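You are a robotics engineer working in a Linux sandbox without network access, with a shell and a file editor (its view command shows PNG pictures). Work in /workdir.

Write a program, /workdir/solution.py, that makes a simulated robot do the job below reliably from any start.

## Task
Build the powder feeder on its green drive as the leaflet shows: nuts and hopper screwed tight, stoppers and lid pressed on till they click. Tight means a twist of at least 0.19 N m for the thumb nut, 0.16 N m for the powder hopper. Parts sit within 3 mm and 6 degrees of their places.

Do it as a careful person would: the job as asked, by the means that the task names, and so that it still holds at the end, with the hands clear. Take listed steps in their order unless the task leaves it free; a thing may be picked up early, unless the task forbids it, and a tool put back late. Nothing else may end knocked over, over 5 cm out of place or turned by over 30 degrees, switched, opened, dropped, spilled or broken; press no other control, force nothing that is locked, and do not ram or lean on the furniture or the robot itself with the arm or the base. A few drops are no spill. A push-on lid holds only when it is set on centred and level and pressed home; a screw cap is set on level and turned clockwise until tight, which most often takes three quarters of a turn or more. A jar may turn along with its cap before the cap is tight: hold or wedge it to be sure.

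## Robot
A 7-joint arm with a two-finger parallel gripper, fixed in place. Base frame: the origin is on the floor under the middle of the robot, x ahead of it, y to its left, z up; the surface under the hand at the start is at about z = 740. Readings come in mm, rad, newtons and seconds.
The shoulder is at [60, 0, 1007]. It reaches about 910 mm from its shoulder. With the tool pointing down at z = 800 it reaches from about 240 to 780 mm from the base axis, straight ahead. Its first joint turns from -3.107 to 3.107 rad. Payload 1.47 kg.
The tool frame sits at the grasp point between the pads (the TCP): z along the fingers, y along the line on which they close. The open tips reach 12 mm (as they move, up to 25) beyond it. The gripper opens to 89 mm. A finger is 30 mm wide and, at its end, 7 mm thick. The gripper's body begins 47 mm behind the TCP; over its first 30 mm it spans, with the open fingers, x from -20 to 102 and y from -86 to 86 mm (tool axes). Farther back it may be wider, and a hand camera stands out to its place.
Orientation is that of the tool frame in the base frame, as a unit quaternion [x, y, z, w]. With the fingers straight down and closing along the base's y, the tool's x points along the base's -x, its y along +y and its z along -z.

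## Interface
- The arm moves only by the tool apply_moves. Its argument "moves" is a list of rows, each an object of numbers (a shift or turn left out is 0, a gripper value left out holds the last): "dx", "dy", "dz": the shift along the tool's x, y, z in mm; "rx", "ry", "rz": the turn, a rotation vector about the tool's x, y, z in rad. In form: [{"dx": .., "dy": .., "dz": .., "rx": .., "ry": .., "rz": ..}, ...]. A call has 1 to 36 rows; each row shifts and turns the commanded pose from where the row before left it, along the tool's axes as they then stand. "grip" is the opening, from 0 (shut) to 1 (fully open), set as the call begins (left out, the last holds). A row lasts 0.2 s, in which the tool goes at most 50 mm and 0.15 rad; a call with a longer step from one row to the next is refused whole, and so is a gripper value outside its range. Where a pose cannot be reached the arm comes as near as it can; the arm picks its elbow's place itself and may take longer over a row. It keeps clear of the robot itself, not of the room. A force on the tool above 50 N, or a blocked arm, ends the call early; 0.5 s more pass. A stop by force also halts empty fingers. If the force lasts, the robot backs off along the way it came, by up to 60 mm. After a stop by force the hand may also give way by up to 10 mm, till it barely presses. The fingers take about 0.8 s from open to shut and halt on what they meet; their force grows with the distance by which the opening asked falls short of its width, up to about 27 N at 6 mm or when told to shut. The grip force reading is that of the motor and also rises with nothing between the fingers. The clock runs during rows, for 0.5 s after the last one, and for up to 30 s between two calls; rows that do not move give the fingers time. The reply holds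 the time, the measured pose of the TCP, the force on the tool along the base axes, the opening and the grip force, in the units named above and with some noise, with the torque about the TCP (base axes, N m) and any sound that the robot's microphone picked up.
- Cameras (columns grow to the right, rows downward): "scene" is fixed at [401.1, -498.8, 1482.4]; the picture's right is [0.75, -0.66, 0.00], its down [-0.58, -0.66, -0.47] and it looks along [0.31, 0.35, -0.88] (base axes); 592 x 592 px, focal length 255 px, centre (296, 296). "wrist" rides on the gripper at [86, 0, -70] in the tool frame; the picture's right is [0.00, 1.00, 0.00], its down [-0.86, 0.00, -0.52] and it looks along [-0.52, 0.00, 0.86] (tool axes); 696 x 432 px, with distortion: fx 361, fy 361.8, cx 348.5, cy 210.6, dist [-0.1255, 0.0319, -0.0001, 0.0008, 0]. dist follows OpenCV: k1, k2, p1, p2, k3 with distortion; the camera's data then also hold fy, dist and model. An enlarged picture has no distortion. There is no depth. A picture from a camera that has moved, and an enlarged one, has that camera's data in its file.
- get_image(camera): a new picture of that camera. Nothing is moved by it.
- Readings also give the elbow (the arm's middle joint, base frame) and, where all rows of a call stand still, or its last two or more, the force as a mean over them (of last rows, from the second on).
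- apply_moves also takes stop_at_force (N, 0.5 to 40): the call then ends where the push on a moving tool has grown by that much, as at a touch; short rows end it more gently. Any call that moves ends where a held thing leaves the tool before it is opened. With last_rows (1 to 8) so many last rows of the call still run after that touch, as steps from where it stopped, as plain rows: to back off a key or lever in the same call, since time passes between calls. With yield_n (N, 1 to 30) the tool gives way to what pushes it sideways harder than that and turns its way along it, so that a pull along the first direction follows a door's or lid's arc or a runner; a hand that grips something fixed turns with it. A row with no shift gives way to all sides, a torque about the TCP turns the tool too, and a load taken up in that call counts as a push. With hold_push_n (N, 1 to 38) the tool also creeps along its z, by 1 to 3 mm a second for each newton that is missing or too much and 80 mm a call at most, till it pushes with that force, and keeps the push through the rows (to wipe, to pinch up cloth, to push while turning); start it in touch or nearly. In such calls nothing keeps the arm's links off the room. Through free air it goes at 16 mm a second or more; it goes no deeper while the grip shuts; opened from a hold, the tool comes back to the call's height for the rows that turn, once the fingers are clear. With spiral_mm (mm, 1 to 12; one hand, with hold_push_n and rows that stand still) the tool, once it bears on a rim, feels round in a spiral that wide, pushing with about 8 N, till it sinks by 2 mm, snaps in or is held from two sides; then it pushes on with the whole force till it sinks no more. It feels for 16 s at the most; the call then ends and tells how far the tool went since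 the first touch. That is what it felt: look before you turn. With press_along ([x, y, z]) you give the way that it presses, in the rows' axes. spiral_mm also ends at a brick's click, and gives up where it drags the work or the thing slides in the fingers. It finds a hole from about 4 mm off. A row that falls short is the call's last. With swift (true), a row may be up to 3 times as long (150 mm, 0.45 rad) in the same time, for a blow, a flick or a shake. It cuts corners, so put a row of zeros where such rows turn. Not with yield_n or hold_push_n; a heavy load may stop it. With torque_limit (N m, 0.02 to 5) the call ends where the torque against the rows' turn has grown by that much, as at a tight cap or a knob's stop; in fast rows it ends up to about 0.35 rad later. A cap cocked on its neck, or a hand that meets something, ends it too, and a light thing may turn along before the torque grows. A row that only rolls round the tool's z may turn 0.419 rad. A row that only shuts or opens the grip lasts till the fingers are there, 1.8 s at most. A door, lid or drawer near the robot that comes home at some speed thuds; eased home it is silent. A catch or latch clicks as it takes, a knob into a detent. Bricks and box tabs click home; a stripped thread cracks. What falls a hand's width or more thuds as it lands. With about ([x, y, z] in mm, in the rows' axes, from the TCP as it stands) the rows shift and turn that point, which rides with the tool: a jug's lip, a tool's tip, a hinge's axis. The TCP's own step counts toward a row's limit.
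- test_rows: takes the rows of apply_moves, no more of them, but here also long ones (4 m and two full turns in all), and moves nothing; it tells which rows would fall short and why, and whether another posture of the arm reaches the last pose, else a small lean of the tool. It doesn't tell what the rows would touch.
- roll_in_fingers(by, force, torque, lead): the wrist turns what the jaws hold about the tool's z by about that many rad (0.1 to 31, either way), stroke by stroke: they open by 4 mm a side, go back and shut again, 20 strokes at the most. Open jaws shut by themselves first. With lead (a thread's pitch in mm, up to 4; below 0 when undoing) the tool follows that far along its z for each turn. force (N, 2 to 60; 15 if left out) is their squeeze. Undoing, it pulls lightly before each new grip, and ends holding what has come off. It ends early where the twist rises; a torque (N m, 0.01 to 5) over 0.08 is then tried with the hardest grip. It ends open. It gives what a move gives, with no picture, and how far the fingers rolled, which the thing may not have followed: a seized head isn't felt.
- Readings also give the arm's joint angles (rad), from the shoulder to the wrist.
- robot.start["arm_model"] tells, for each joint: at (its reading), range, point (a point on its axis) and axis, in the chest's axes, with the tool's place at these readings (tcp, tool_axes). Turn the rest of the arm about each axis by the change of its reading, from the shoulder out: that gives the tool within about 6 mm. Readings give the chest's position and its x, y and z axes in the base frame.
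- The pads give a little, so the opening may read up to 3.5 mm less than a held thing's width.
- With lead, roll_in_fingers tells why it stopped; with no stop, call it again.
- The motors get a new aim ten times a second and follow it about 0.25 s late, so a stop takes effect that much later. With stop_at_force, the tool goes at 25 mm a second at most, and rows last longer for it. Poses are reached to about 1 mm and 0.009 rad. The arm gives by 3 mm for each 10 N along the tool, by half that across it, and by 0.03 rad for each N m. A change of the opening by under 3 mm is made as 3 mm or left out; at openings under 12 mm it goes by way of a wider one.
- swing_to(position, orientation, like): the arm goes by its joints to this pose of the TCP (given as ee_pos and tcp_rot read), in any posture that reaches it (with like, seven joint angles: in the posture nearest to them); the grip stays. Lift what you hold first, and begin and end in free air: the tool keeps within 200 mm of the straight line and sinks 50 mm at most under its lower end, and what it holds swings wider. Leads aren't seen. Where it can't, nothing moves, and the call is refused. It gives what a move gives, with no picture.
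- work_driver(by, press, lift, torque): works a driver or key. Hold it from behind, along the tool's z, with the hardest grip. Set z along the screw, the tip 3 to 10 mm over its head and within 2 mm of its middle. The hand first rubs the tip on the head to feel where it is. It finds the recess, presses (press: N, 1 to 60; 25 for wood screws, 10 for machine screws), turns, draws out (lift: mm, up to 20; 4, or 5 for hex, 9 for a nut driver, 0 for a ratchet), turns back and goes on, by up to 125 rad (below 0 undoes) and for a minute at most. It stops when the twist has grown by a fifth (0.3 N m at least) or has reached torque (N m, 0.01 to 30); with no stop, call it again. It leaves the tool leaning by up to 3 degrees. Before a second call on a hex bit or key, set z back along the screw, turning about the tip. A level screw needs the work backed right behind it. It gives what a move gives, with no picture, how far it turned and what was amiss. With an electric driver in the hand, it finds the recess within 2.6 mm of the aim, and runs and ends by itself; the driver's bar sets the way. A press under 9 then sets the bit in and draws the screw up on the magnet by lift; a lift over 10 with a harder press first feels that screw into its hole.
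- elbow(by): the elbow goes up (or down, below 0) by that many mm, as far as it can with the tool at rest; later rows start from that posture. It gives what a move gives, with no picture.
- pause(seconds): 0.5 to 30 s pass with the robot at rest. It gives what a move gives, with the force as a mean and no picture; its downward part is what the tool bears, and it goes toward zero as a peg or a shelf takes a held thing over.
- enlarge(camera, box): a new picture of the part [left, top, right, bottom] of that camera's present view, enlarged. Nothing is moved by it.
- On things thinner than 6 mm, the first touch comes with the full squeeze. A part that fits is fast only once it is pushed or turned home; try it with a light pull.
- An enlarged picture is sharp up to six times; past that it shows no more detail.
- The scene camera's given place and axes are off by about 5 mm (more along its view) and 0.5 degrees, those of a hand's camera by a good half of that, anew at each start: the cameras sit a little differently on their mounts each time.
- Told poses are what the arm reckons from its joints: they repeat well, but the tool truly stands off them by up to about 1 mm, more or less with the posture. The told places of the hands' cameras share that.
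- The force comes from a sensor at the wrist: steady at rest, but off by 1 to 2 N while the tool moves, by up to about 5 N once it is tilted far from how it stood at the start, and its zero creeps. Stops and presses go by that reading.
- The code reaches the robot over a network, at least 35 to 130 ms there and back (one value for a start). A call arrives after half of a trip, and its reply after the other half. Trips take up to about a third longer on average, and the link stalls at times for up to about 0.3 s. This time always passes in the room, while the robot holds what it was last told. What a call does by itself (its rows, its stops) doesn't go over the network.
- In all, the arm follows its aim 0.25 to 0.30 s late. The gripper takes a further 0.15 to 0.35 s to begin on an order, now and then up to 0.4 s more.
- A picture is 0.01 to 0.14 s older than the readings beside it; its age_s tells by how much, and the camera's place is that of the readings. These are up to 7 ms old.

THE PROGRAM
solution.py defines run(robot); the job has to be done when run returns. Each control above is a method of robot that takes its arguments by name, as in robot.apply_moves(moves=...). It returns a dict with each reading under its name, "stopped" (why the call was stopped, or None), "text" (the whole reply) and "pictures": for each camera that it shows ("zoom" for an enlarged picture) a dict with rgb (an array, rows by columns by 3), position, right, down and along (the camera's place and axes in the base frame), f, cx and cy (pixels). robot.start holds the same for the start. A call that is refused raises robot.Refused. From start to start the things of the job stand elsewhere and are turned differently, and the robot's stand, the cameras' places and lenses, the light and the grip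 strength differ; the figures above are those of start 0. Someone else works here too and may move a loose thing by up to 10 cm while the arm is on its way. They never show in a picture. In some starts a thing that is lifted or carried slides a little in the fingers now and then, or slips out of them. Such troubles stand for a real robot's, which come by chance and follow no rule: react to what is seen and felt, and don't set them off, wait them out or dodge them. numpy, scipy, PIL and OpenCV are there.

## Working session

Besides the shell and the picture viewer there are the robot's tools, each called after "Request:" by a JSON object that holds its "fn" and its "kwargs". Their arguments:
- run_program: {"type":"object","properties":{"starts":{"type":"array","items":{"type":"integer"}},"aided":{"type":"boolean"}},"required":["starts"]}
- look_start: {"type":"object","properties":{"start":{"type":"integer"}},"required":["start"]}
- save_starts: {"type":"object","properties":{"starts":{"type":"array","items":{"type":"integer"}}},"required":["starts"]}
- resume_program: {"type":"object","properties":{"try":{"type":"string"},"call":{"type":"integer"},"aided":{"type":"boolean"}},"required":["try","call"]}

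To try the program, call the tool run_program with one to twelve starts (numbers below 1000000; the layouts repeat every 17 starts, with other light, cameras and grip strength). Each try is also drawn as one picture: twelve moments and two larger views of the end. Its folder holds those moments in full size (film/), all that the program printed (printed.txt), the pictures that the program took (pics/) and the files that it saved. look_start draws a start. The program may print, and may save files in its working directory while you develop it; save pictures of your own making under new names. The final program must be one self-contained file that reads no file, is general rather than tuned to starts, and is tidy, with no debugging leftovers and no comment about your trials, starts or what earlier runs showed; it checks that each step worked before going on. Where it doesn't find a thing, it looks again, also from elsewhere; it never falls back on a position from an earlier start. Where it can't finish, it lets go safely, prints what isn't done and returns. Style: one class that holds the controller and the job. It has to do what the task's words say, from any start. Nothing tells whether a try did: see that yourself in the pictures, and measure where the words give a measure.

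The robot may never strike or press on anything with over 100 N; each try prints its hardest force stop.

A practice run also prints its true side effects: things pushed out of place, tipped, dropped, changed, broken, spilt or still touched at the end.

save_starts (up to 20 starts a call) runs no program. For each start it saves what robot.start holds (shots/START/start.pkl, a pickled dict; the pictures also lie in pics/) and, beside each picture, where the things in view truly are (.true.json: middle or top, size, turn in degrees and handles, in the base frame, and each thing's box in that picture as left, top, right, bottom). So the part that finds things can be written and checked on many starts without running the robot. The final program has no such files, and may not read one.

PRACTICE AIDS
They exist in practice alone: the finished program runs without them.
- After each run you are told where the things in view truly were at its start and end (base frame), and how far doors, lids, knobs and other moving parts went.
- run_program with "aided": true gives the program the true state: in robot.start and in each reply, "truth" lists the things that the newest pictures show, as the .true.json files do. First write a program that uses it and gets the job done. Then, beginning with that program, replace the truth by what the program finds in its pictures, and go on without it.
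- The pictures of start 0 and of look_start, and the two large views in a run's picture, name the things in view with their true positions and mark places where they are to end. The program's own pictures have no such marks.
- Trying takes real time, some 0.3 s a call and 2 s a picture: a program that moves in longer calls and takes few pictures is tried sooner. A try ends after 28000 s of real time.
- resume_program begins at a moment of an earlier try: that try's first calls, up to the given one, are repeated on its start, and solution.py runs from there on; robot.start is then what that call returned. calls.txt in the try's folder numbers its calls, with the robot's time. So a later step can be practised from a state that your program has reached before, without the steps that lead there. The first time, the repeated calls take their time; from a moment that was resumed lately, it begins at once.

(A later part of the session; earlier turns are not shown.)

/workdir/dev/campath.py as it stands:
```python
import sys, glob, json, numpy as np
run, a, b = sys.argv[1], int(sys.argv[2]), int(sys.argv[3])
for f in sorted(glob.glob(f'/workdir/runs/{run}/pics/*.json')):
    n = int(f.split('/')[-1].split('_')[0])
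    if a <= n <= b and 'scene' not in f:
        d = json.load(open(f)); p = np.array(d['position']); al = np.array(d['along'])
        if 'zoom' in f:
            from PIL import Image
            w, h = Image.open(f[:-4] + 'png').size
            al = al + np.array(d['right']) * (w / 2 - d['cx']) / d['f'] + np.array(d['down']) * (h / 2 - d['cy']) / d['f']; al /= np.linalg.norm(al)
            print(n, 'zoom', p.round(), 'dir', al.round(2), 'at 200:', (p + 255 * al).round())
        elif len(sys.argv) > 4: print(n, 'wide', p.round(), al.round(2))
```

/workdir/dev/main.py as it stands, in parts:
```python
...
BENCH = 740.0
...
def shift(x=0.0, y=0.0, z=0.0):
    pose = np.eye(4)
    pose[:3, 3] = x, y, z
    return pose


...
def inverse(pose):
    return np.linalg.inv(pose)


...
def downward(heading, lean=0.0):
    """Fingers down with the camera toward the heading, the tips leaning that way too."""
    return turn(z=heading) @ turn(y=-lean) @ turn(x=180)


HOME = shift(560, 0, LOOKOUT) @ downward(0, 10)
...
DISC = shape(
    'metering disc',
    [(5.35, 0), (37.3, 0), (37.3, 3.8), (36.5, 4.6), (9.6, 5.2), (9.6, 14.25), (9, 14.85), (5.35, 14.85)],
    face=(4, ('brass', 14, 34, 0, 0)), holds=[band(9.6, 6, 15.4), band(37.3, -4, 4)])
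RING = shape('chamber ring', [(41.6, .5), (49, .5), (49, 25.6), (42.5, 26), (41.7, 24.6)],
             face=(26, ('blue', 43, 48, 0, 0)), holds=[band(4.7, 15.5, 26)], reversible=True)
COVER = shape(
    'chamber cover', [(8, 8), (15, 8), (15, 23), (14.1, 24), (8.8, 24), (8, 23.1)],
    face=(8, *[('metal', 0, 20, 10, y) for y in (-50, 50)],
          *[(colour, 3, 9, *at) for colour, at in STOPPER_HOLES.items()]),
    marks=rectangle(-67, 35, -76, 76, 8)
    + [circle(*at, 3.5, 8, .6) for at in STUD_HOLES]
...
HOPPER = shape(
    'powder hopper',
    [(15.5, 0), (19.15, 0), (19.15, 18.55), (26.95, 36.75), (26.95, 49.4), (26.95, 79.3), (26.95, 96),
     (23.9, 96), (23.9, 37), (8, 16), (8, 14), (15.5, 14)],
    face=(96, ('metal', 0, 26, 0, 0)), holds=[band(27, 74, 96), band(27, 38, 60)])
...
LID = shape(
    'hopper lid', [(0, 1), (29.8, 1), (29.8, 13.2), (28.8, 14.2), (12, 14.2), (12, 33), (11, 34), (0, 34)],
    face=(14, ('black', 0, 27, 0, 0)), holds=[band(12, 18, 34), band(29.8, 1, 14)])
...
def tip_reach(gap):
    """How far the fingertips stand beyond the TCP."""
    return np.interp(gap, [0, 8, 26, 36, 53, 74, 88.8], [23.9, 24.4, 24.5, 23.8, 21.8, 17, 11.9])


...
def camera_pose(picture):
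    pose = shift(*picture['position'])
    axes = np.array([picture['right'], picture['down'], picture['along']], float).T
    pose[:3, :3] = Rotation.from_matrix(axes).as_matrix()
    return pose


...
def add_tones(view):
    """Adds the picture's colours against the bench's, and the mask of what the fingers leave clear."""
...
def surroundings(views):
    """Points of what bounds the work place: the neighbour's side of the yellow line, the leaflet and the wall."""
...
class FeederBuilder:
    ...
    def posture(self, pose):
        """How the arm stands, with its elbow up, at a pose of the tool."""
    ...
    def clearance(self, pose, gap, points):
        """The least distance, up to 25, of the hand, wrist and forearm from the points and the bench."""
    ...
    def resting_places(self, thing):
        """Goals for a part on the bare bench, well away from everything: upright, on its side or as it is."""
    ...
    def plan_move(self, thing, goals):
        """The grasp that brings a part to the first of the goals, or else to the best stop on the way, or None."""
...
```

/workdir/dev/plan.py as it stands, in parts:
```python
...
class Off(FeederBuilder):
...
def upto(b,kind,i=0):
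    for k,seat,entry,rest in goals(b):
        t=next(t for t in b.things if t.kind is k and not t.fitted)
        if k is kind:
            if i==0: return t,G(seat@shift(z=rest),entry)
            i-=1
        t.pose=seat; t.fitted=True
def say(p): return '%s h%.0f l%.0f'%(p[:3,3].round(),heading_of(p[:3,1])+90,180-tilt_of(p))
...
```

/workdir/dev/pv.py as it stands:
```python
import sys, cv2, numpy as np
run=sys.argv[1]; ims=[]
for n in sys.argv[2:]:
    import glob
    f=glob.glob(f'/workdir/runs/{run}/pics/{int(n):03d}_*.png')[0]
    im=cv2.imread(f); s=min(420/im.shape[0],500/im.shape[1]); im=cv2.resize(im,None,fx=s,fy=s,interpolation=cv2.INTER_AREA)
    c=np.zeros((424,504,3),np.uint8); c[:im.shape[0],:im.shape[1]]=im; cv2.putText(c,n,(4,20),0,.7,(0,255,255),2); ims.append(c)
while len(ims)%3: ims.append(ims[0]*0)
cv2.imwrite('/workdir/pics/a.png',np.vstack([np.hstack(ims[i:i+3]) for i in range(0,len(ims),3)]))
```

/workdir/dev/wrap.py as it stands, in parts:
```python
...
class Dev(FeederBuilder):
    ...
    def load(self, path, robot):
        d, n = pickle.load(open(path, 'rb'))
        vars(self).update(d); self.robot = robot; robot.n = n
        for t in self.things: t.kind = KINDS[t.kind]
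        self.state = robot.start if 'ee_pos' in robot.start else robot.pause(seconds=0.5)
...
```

View /workdir/pics/a.png

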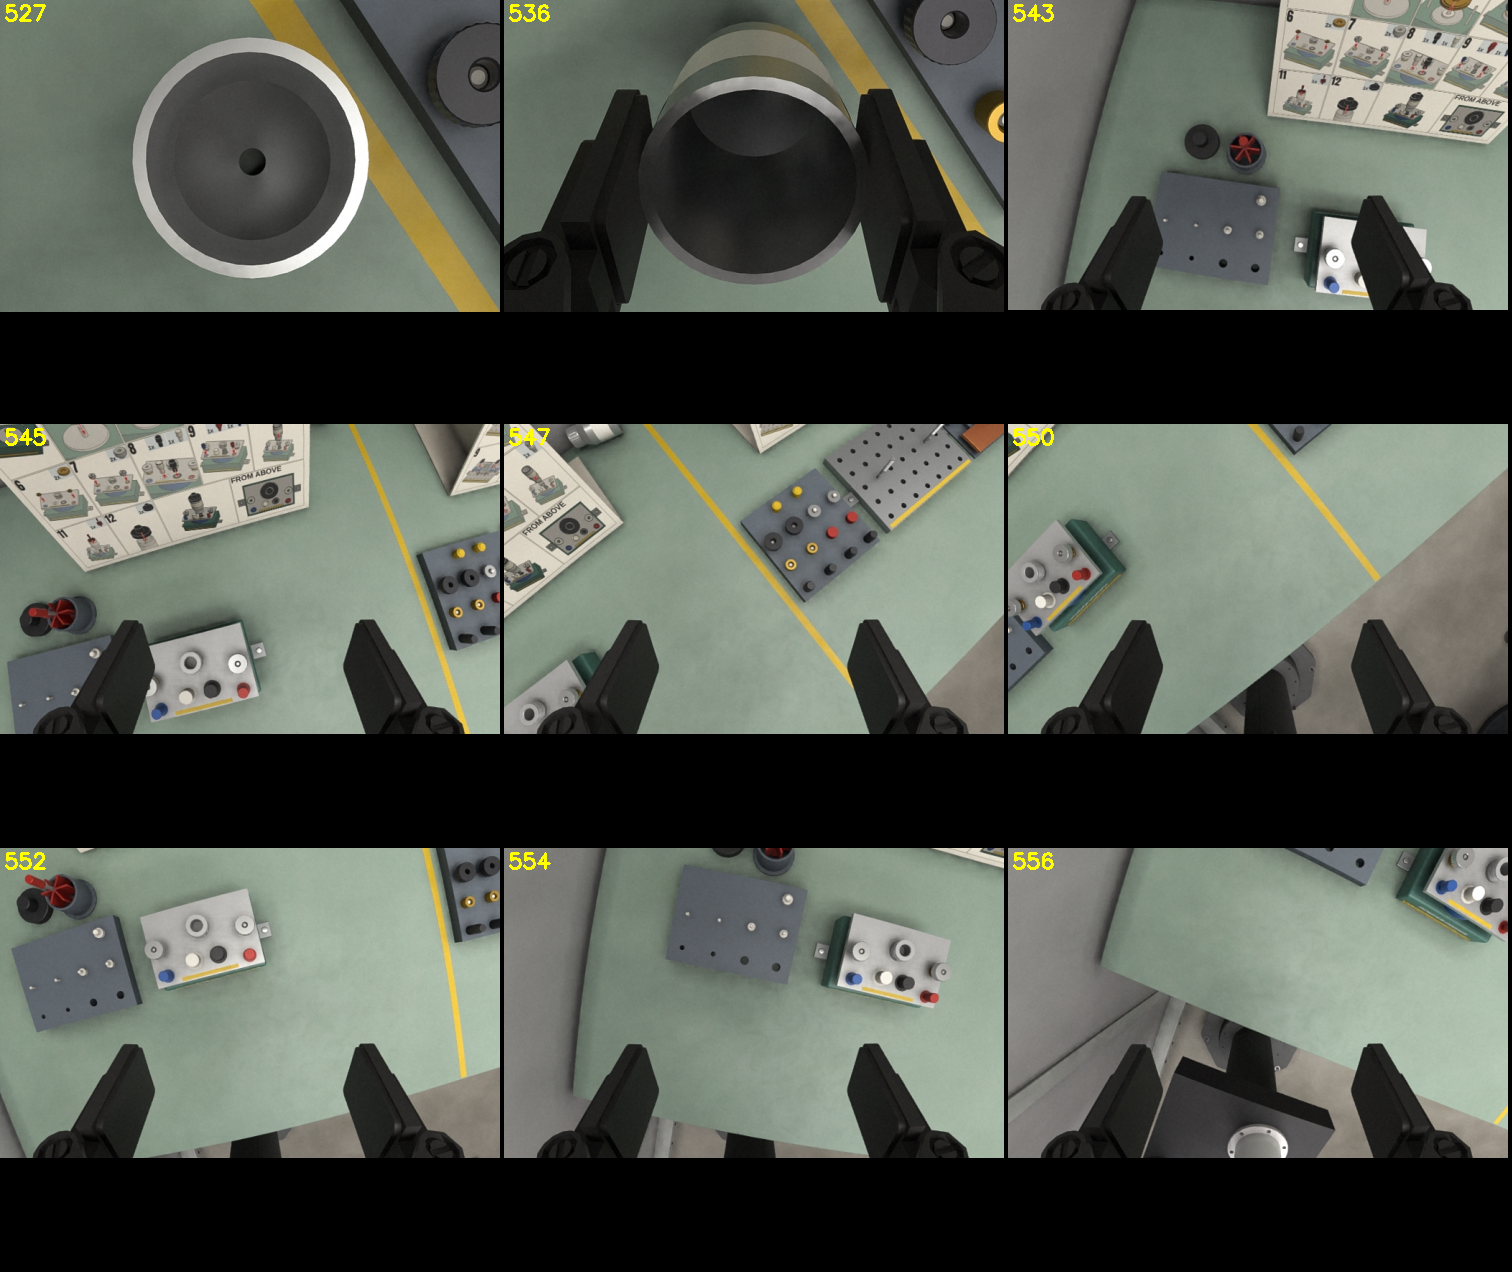

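```bash
cd /workdir; cat > dev/fv.py <<'E'
"""views from the pictures of a final-build run"""
from off import *
import json
def FV(run, n, camera=None):
    f = glob.glob(f'/workdir/runs/{run}/pics/{n:03d}_[wz]*.json')[0]; d = json.load(open(f))
    rgb = cv2.imread(f[:-4] + 'png')[..., ::-1].copy()
    pose = camera_pose(d)
    cam = np.eye(4); cam[:3, 3] = (86, 0, -70); cam[:3, :3] = Rotation.from_matrix(np.array([[0, 1, 0], [-.857, 0, -.515], [-.515, 0, .857]]).T).as_matrix()
    return Record(rgb=rgb, told=pose, pose=pose, fx=d['f'], fy=d.get('fy', d['f']), cx=d['cx'], cy=d['cy'], dist=d.get('dist'), slopes={}, tool=pose @ inverse(cam), gap=88.8)
def wides(run):
    return sorted(int(f.split('/')[-1].split('_')[0]) for f in glob.glob(f'/workdir/runs/{run}/pics/*_wrist.json'))[1:]
E
cat > dev/t1.py <<'E'
from fv import *
for run in ['046_start%d' % s for s in range(400, 412)]:
    views = [add_tones(FV(run, n)) for n in wides(run)[:8]]
    room = surroundings(views)
    wall = room[room[:, 2] > 1300]; paper = room[(room[:, 2] > 950) & (room[:, 2] < 1020) & (np.abs(room[:, 1]) < 380)]
    wall = wall[wall[:, 2] == wall[:, 2].max()] if len(wall) else wall
    print(run, 'wall', wall[[0, -1], :2].round().tolist() if len(wall) else None, 'paper', paper[[0, -1]].round().tolist() if len(paper) else None)
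E
cd dev; ./py t1.py
```

```text
046_start400 wall [[1008.0, 396.0], [300.0, 391.0]] paper [[995.0, 157.0, 956.0], [1042.0, -201.0, 1006.0]]
046_start401 wall [[1005.0, 396.0], [309.0, 393.0]] paper [[989.0, -224.0, 956.0], [1051.0, 96.0, 1006.0]]
046_start402 wall [[993.0, 401.0], [297.0, 399.0]] paper [[1027.0, -143.0, 956.0], [1039.0, 182.0, 1006.0]]
046_start403 wall [[1008.0, 396.0], [300.0, 396.0]] paper [[1021.0, -318.0, 956.0], [1055.0, 66.0, 1006.0]]
046_start404 wall [[1012.0, 398.0], [292.0, 394.0]] paper [[1020.0, -335.0, 956.0], [1046.0, 61.0, 1006.0]]
046_start405 wall [[1008.0, 395.0], [300.0, 394.0]] paper [[1009.0, -204.0, 956.0], [1037.0, 145.0, 1006.0]]
046_start406 wall [[1020.0, 399.0], [288.0, 400.0]] paper [[988.0, 60.0, 956.0], [1043.0, -321.0, 1006.0]]
046_start407 wall [[1020.0, 400.0], [288.0, 397.0]] paper [[1015.0, -272.0, 956.0], [1041.0, 64.0, 1006.0]]
046_start408 wall [[1001.0, 392.0], [305.0, 389.0]] paper [[1029.0, -267.0, 956.0], [1033.0, 106.0, 1006.0]]
046_start409 wall [[1008.0, 395.0], [288.0, 397.0]] paper [[1024.0, -359.0, 956.0], [1026.0, 26.0, 1006.0]]
046_start410 wall [[993.0, 401.0], [285.0, 402.0]] paper [[990.0, -243.0, 956.0], [1051.0, 77.0, 1006.0]]
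046_start411 wall [[997.0, 391.0], [289.0, 390.0]] paper [[994.0, -352.0, 956.0], [1062.0, 27.0, 1006.0]]
```

```bash
cd /workdir; for f in $(grep -l "slipped out" runs/0{22,23,24,25,26,28,45}*/log.txt 2>/dev/null); do echo == $f; grep -n -B4 -A1 "MISHAP.*slipped out" $f | grep -v "pic v\|STATE" | cut -c1-200; grep -A60 "MISHAP.*slipped out" $f | grep -E "^(found|inspect)" | head -0; grep -A200 "MISHAP.*slipped out" $f | grep -E "^inspect" | head -1; done; grep -h "slipped" runs/034*/printed.txt runs/046*/printed.txt | sort | uniq -c;  grep -h "not where" runs/034*/printed.txt runs/045*/printed.txt runs/046*/printed.txt | sort | uniq -c
```

```text
== runs/022_start102/log.txt
201-  #101  {'moves': 10, 'hold_push_n': 8, 'spiral_mm': 2.5, 'press_along': [0.05, 0.01, 1.0]} t 220.9 [667.5 -85.7 857.9] F [-3.7  1.3  4.1] Mz -0.15 gap 28.7 q3/7 -0.73 1.04 mean force: [-0.45, 0.4
202-  #102  {'moves': 16, 'stop_at_force': 5} t 222.4 [667.5 -85.8 857.8] F [ 0.3  0.2 -1.2] Mz 0.01 gap 28.7 q3/7 -0.73 1.04 stopped in row 4: TOUCH
203-short by 13.37 [ 0.55 -2.24 13.39]
204-  #103  {'moves': 8} t 224.2 [668.5 -85.3 883.7] F [-0.1  0.2  0.2] Mz 0.01 gap 0.0 q3/7 -0.74 1.05 mean force: [0.18, 0.26, 0.59] | stopped in row 7: the held thing left the tool; the commanded p
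205:MISHAP the chamber cover slipped out of the fingers
== runs/023_start102/log.txt
635-in hand powder hopper [0.1  0.21 0.22] [-0.    0.23  0.  ] 0.76
636-     true [ 550. -454.  788.] [740. 836.] tilt 0 yaw -87.0 in tool [-1.29  0.06 48.  ]
637-  #341  {'moves': 6} t 878.1 [ 550.9 -454.4  867.7] F [ 0.4  0.  -2.2] Mz 0.01 gap 54.1 q3/7 -0.29 -0.11 mean force: [0.37, 0.02, -1.99]
638-  #342  {'moves': 23} t 882.8 [661.3 -96.7 937.2] F [ 0.5 -0.1 -0.3] Mz 0.01 gap 0.0 q3/7 -0.09 -0.1 stopped in row 20: the held thing left the tool; the commanded pose is now the measured one
639:MISHAP the powder hopper slipped out of the fingers
== runs/024_start128/log.txt
185-in hand chamber cover [-0.39 -0.04 -0.46] [0.13 0.11 0.08] 0.81
186-     true [ 522. -182.  752.] [740. 764.] tilt 0 yaw -62.0 in tool [-1.65 16.47 22.67]
187-  #93  {'moves': 6} t 186.8 [ 537.  -175.5  806.4] F [ 0.2 -0.4 -2.6] Mz 0.0 gap 28.8 q3/7 -0.75 0.37 mean force: [-0.06, -0.23, -2.46]
188-  #94  {'moves': 15} t 190.4 [667.4 -80.3 882.9] F [0.  0.2 1. ] Mz 0.01 gap 0.0 q3/7 -0.78 1.11 mean force: [0.59, 0.3, 1.0] | stopped in row 14: the held thing left the tool; the commanded pose 
189:MISHAP the chamber cover slipped out of the fingers
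== runs/024_start131/log.txt
302-     true [675. 176. 771.] [762. 779.] tilt 0 yaw 92.0 in tool [-0.88 -1.13 25.3 ]
303-     true [698. 239. 770.] [762. 779.] tilt 0 yaw 88.0 in tool [ 38.34 -55.52  26.24]
304-  #153  {'moves': 6} t 287.4 [676.  175.1 828.4] F [-0.1 -0.2 -0.8] Mz 0.0 gap 24.1 q3/7 -0.29 -0.12 mean force: [-0.21, -0.22, -0.66]
305-  #154  {'moves': 19} t 289.8 [668.  113.1 888.6] F [ 0.1 -0.4 -0.4] Mz -0.01 gap 0.0 q3/7 -0.34 -0.11 heard: thud | stopped in row 7: the held thing left the tool; the commanded pose is now the m
306:MISHAP the thumb nut slipped out of the fingers
== runs/028_start146/log.txt
205-in hand chamber cover [-0.27 -0.05  0.61] [0.04 0.04 0.2 ] 0.86
206-     true [ 585. -302.  752.] [740. 764.] tilt 0 yaw -81.0
207-  #105  {'moves': 6} t 222.0 [ 600.6 -299.9  806.8] F [-0.1  0.   0.3] Mz -0.01 gap 0.0 q3/7 -0.23 0.76 mean force: [0.14, 0.05, -0.34] | stopped in row 6: the held thing left the tool; the comman
208:MISHAP the chamber cover slipped out of the fingers
inspect chamber cover [ 605.89 -298.88  751.81] 0.06 126.15 0.9
== runs/028_start157/log.txt
174-in hand metering disc [-0.45  0.02  0.24] [-0.04 -0.04 -0.03] 0.75
175-     true [ 791. -412.  748.] [740. 756.] tilt 0 yaw 90.0
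176-  #87  {'moves': 6} t 195.2 [ 785.5 -409.1  806.3] F [-0.4 -1.3 -0.3] Mz 0.12 gap 0.0 q3/7 -0.13 -0.1 stopped in row 5: the held thing left the tool; the commanded pose is now the measured one
177:MISHAP the metering disc slipped out of the fingers
--
425-     true [698. 186. 771.] [762. 779.] tilt 0 yaw 103.0
426-     true [650. 168. 770.] [762. 779.] tilt 0 yaw 93.0
427-  #219  {'moves': 6} t 453.1 [698.3 185.6 828.2] F [ 0.3 -0.5  0.1] Mz 0.0 gap 25.0 q3/7 0.34 0.15 mean force: [0.25, -0.49, 0.07]
428-  #220  {'moves': 15} t 454.7 [680.6 111.3 847.8] F [ 0.3 -0.2  0.6] Mz 0.0 gap 0.0 q3/7 0.34 0.1 stopped in row 5: the held thing left the tool; the commanded pose is now the measured one
429:MISHAP the thumb nut slipped out of the fingers
inspect metering disc [ 790.73 -411.16  749.32] 0.14 -153.55 0.69
== runs/045_start305/log.txt
174-in hand chamber ring [0.45 0.02 0.03] [-0.08  0.08  0.  ] 0.87
175-     true [ 774. -208.  753.] [740. 766.] tilt 0 yaw 62.0
176-  #89  {'moves': 6} t 203.6 [ 743.2 -176.6  811.5] F [ 0.1  0.  -1.2] Mz 0.01 gap 9.9 q3/7 0.1 -0.98 mean force: [0.21, 0.12, -1.17]
177-  #90  {'moves': 19} t 205.2 [ 738.4 -174.8  883. ] F [ 0.1  0.1 -0.1] Mz 0.01 gap 0.0 q3/7 0.1 -0.98 stopped in row 4: the held thing left the tool; the commanded pose is now the measured one
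178:MISHAP the chamber ring slipped out of the fingers
--
811-in hand powder hopper [ 0.17 -0.26 -0.29] [0.05 0.16 0.02] 0.75
812-     true [ 684. -438.  788.] [740. 836.] tilt 0 yaw -80.0
813-  #469  {'moves': 6} t 1211.0 [ 682.8 -437.5  870.1] F [-0.4  0.2 -0.6] Mz 0.01 gap 54.1 q3/7 -0.17 -0.07 mean force: [-0.59, 0.26, -0.47]
814-  #470  {'moves': 28} t 1213.2 [ 681.8 -417.5  954.3] F [-0.7  0.1  0.9] Mz 0.03 gap 0.0 q3/7 -0.18 -0.06 stopped in row 6: the held thing left the tool; the commanded pose is now the measured one
815:MISHAP the powder hopper slipped out of the fingers
inspect chamber ring [ 772.57 -208.77  752.77] 0.39 148.03 0.83
== runs/045_start312/log.txt
770-in hand powder hopper [ 0.03 -0.33 -0.03] [-0.06  0.25 -0.01] 0.71
771-     true [ 664. -437.  788.] [740. 836.] tilt 0 yaw -119.0
772-  #453  {'moves': 6} t 1155.6 [ 663.3 -437.2  870.1] F [-0.5  0.4 -1. ] Mz -0.01 gap 53.6 q3/7 -0.19 -0.07 mean force: [-0.58, 0.16, -1.15]
773-  #454  {'moves': 28} t 1160.0 [ 665.  -180.   954.5] F [-0.8  0.1  0.2] Mz 0.01 gap 15.2 q3/7 -0.13 0.07 heard: thud | stopped in row 19: the held thing left the tool; the commanded pose is now t
774:MISHAP the powder hopper slipped out of the fingers
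inspect powder hopper [ 662.84 -217.15  788.15] 0.23 158.14 0.85
      1 Looking again: the chamber ring slipped out of the fingers.
      1 Looking again: the metering disc slipped out of the fingers.
      2 Looking again: the powder hopper slipped out of the fingers.
      2 Looking again: the thumb nut slipped out of the fingers.
      2 Looking again: the metering disc is not where it was seen.
     11 Looking again: the powder hopper is not where it was seen.
      1 Looking again: the thumb nut is not where it was seen.
```

```bash
cd /workdir; cp dev/main.py dev/main_v8.py; ls runs/045_start300/state_* | head -5; cat > dev/t1.py <<'E'
from plan import *
import time
for kind, ang in ((DISC, -24), (LID, 17), (RING, -24), (HOPPER, -24)):
    for R in range(850, 921, 10):
        b = Off('/workdir/runs/045_start300/state_finding.pkl'); b.goal = HOME
        t, goal = upto(b, kind)
        for o in b.things:
            if o is not t and not o.fitted and o.kind in (HOPPER, COVER, RING, DISC): o.pose = None
        t.pose = shift(60 + R * np.cos(np.radians(ang)), R * np.sin(np.radians(ang)), BENCH); t.upset = True
        t0 = time.time(); g = b.plan_move(t, [goal] + b.resting_places(t))
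        print(kind.name, R, g and (say(g.pose), round(g.cost), g.hold.width, g.goal.aside), round(time.time() - t0, 1))
        if g is None: break
E
cd dev; ./py t1.py; python3 campath.py 046_start405 60 140; ls ../runs/046_start405/pics | grep zoom.png | sed -n 14,24p
```

```text
runs/045_start300/state_brass.pkl
runs/045_start300/state_finding.pkl
runs/045_start300/state_hopper.pkl
runs/045_start300/state_locate17.pkl
runs/045_start300/state_locate34.pkl
metering disc 850 ('[ 832. -344.  775.] h-24 l39', 55, np.float64(19.2), False) 0.3
metering disc 860 ('[ 840. -347.  775.] h-24 l42', 118, np.float64(19.2), False) 0.3
metering disc 870 ('[ 847. -351.  774.] h-24 l45', 251, np.float64(19.2), False) 0.3
metering disc 880 None 0.5
hopper lid 850 ('[861. 251. 785.] h-13 l54', 72, np.float64(24.0), False) 0.4
hopper lid 860 ('[865. 252. 782.] h-3 l66', 83, np.float64(24.0), False) 0.3
hopper lid 870 ('[884. 253. 786.] h7 l45', 212, np.float64(24.0), False) 0.3
hopper lid 880 None 2.4
chamber ring 850 ('[ 843. -302.  784.] h-14 l36', 54, np.float64(9.4), False) 0.6
chamber ring 860 ('[ 851. -306.  784.] h-14 l39', 57, np.float64(9.4), False) 0.5
chamber ring 870 ('[ 819. -380.  784.] h-44 l45', 63, np.float64(9.4), False) 0.6
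chamber ring 880 ('[ 818. -370.  784.] h-54 l66', 125, np.float64(9.4), False) 0.6
chamber ring 890 ('[ 828. -374.  784.] h-54 l66', 225, np.float64(9.4), False) 0.5
chamber ring 900 None 0.6
powder hopper 850 ('[ 833. -344.  841.] h-24 l39', 55, np.float64(54.0), False) 0.3
powder hopper 860 ('[ 841. -348.  840.] h-24 l42', 58, np.float64(54.0), False) 0.3
powder hopper 870 ('[ 849. -351.  840.] h-24 l45', 61, np.float64(54.0), False) 0.2
powder hopper 880 ('[ 857. -356.  840.] h-14 l48', 215, np.float64(54.0), False) 0.3
powder hopper 890 None 12.3
69 zoom [ 730. -113.  905.] dir [-0.53  0.23 -0.81] at 200: [594. -53. 697.]
74 zoom [ 820. -372.  946.] dir [ 0.06 -0.02 -1.  ] at 200: [ 834. -376.  692.]
76 zoom [ 838. -378.  913.] dir [-0.07  0.03 -1.  ] at 200: [ 821. -370.  659.]
99 zoom [ 807. -438.  937.] dir [ 0.43  0.28 -0.86] at 200: [ 917. -368.  718.]
101 zoom [ 880. -278.  937.] dir [ 0.07 -0.5  -0.87] at 200: [ 899. -404.  716.]
103 zoom [ 858. -365. 1006.] dir [ 0.14 -0.05 -0.99] at 200: [ 895. -379.  754.]
106 zoom [ 850. -361.  939.] dir [ 0.22 -0.1  -0.97] at 200: [ 906. -385.  691.]
108 zoom [ 859. -366. 1001.] dir [ 0.13 -0.05 -0.99] at 200: [ 891. -379.  748.]
131 zoom [ 806. -438.  937.] dir [ 0.43  0.28 -0.86] at 200: [ 917. -368.  718.]
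133 zoom [ 880. -279.  936.] dir [ 0.07 -0.49 -0.87] at 200: [ 899. -404.  715.]
135 zoom [ 859. -366. 1006.] dir [ 0.14 -0.06 -0.99] at 200: [ 894. -380.  754.]
138 zoom [ 850. -361.  939.] dir [ 0.22 -0.09 -0.97] at 200: [ 906. -385.  691.]
140 zoom [ 859. -366. 1001.] dir [ 0.13 -0.05 -0.99] at 200: [ 892. -379.  748.]
074_zoom.png
076_zoom.png
099_zoom.png
101_zoom.png
103_zoom.png
106_zoom.png
108_zoom.png
131_zoom.png
133_zoom.png
135_zoom.png
138_zoom.png
```

```bash
cd /workdir; python3 dev/pv.py 046_start405 74 76 99 101 103 106; ls shots | head -30 | tr '\n' ' '; cat > dev/t1.py <<'E'
import json, glob, numpy as np
rng = np.random.default_rng(0); P = {}
for s in range(17):
    for f in glob.glob(f'/workdir/shots/{s}/**/*.true.json', recursive=True):
        T = json.load(open(f)); T = T['things'] if isinstance(T, dict) else T
        for t in T:
            P.setdefault(t['name'], {})[s] = t['centre'][:2]
for name in ('metering disc', 'hopper lid', 'chamber ring', 'powder hopper'):
    p = np.array(list(P[name].values())) - (60, 0); R0 = np.hypot(*p.T)
    a = rng.uniform(0, 2 * np.pi, 4000); d = rng.uniform(40, 100, 4000)
    R = np.hypot(p[:, :1] + d * np.cos(a), p[:, 1:] + d * np.sin(a))
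    print(name, len(p), np.sort(R0).round(), [round((R > r).mean(), 3) for r in (872, 890, 905, 915, 925)])
E
cd dev; ./py t1.py
```

```text
0 1 10 11 12 13 14 15 16 2 3 4 5 6 7 8 9 metering disc 17 [664. 775. 784. 787. 788. 804. 809. 811. 811. 818. 821. 823. 839. 840.
 848. 854. 864.] [np.float64(0.188), np.float64(0.111), np.float64(0.06), np.float64(0.036), np.float64(0.021)]
hopper lid 17 [665. 746. 747. 747. 759. 762. 764. 768. 775. 778. 803. 808. 810. 822.
 835. 850. 851.] [np.float64(0.1), np.float64(0.059), np.float64(0.031), np.float64(0.019), np.float64(0.01)]
chamber ring 17 [667. 681. 695. 703. 711. 716. 718. 718. 722. 723. 728. 732. 736. 743.
 743. 749. 754.] [np.float64(0.0), np.float64(0.0), np.float64(0.0), np.float64(0.0), np.float64(0.0)]
powder hopper 17 [558. 598. 607. 665. 666. 668. 669. 682. 695. 701. 709. 712. 715. 721.
 722. 746. 763.] [np.float64(0.0), np.float64(0.0), np.float64(0.0), np.float64(0.0), np.float64(0.0)]
```

View /workdir/pics/a.png

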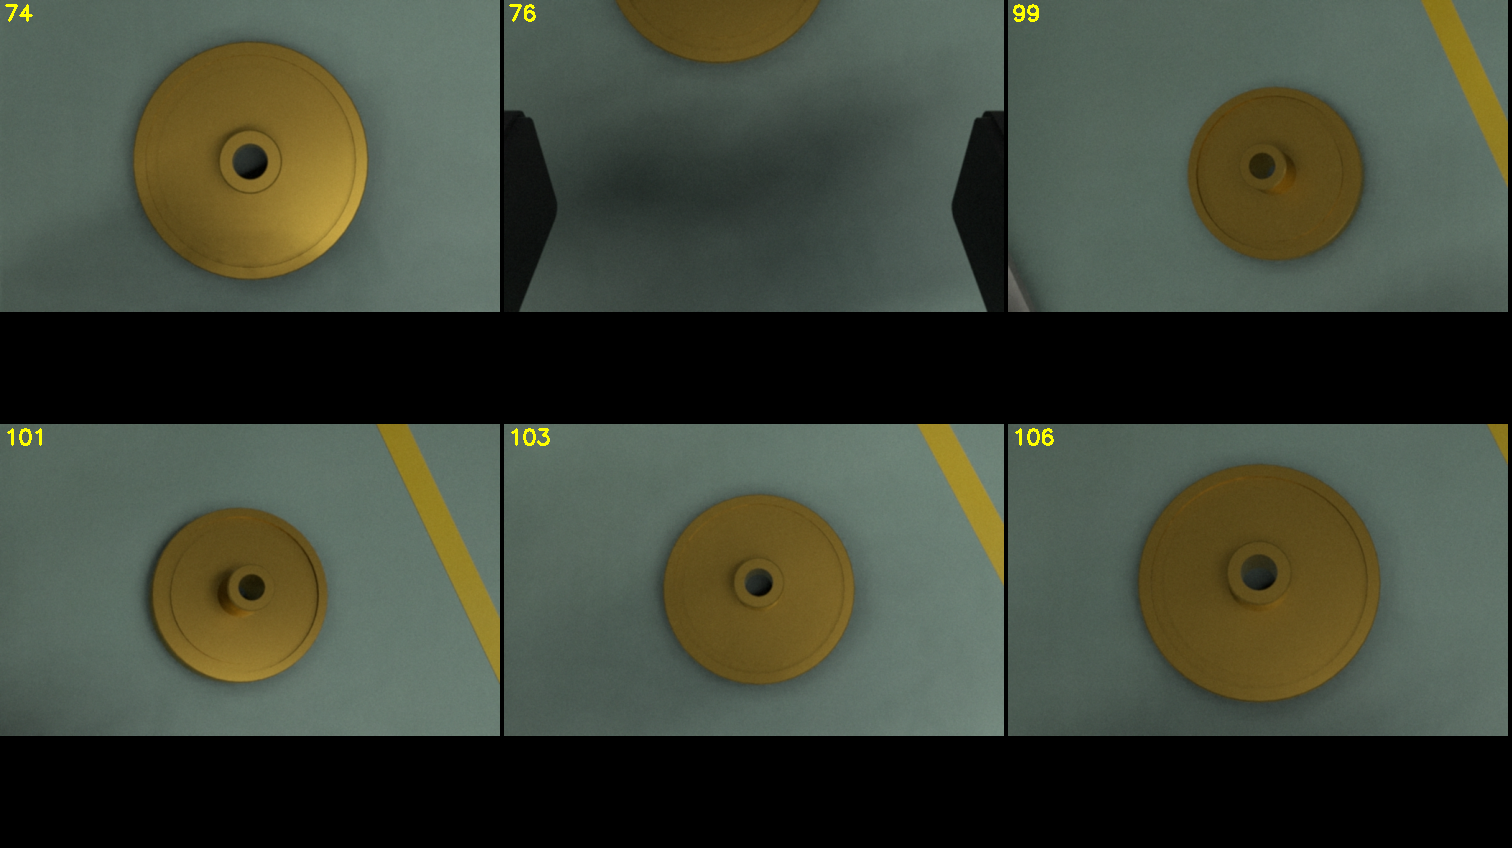

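```bash
cd /workdir; cat dev/ed.py; cat > dev/t1.py <<'E'
from plan import *
b = Off('/workdir/runs/045_start300/state_finding.pkl'); b.goal = HOME
print(b.shoulder, b.upper_arm, b.forearm, b.wrist_back, b.wrist_aside)
for z in (745, 754):
  for lean in range(36, 75, 3):
    out = []
    for need in (9, 3, 1):
        for R in np.arange(900, 800, -1.):
            p = shift(60 + R, 0, z) @ downward(0, lean) @ shift(15.5, 0, -tip_reach(0))
            a = b.posture(p)
            if a.slack >= need: break
        out.append((R, round(a.bend), round(b.clearance(p, 0, np.zeros((1, 3))), 1)))
    print(z, lean, np.array(out).tolist())
E
cd dev; ./py t1.py
```

```text
class Ed:
    def __init__(s, path='/workdir/dev/main.py'): s.path=path; s.s=open(path).read()
    def rep(s,a,b,n=1):
        assert s.s.count(a)==n, (s.s.count(a), a)
        s.s=s.s.replace(a,b)
    def between(s,a,b,new):
        assert s.s.count(a)==1, (s.s.count(a), a)
        i=s.s.index(a); j=s.s.index(b,i); s.s=s.s[:i]+new+s.s[j:]
    def save(s): compile(s.s,s.path,'exec'); open(s.path,'w').write(s.s)
[  60.     0.  1006.9] 297.711067983708 351.1483304815786 246.7946 76.03236632498624
745 36 [[843.0, 25.0, 25.0], [849.0, 29.0, 25.0], [851.0, 31.0, 25.0]]
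745 39 [[850.0, 21.0, 25.0], [857.0, 25.0, 25.0], [859.0, 27.0, 25.0]]
745 42 [[857.0, 17.0, 25.0], [863.0, 20.0, 25.0], [866.0, 23.0, 25.0]]
745 45 [[863.0, 13.0, 25.0], [870.0, 17.0, 25.0], [872.0, 19.0, 25.0]]
745 48 [[869.0, 9.0, 25.0], [875.0, 13.0, 25.0], [877.0, 15.0, 25.0]]
745 51 [[873.0, 5.0, 25.0], [879.0, 9.0, 25.0], [881.0, 11.0, 25.0]]
745 54 [[876.0, 1.0, 25.0], [882.0, 4.0, 25.0], [884.0, 6.0, 25.0]]
745 57 [[815.0, 8.0, 25.0], [884.0, 0.0, 25.0], [886.0, 2.0, 25.0]]
745 60 [[826.0, 4.0, 22.1], [832.0, 7.0, 22.1], [834.0, 9.0, 22.1]]
745 63 [[836.0, 0.0, 16.1], [842.0, 3.0, 16.1], [844.0, 5.0, 16.1]]
745 66 [[846.0, 4.0, 10.1], [852.0, 0.0, 10.1], [854.0, 2.0, 10.1]]
745 69 [[854.0, 0.0, 4.0], [860.0, 5.0, 4.0], [862.0, 3.0, 4.0]]
745 72 [[862.0, 0.0, -2.1], [868.0, 0.0, -2.1], [870.0, 0.0, -2.1]]
754 36 [[844.0, 26.0, 25.0], [850.0, 30.0, 25.0], [852.0, 32.0, 25.0]]
754 39 [[852.0, 22.0, 25.0], [858.0, 26.0, 25.0], [860.0, 28.0, 25.0]]
754 42 [[859.0, 18.0, 25.0], [865.0, 22.0, 25.0], [867.0, 24.0, 25.0]]
754 45 [[865.0, 14.0, 25.0], [871.0, 17.0, 25.0], [873.0, 19.0, 25.0]]
754 48 [[870.0, 10.0, 25.0], [876.0, 13.0, 25.0], [878.0, 15.0, 25.0]]
754 51 [[875.0, 6.0, 25.0], [881.0, 9.0, 25.0], [883.0, 11.0, 25.0]]
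754 54 [[878.0, 1.0, 25.0], [884.0, 5.0, 25.0], [886.0, 7.0, 25.0]]
754 57 [[816.0, 9.0, 25.0], [886.0, 1.0, 25.0], [888.0, 2.0, 25.0]]
754 60 [[827.0, 5.0, 25.0], [833.0, 8.0, 25.0], [835.0, 10.0, 25.0]]
754 63 [[837.0, 1.0, 25.0], [843.0, 4.0, 25.0], [845.0, 6.0, 25.0]]
754 66 [[847.0, 3.0, 19.1], [853.0, 1.0, 19.1], [855.0, 3.0, 19.1]]
754 69 [[855.0, 0.0, 13.0], [861.0, 4.0, 13.0], [863.0, 2.0, 13.0]]
754 72 [[863.0, 0.0, 6.9], [869.0, 0.0, 6.9], [871.0, 0.0, 6.9]]
```

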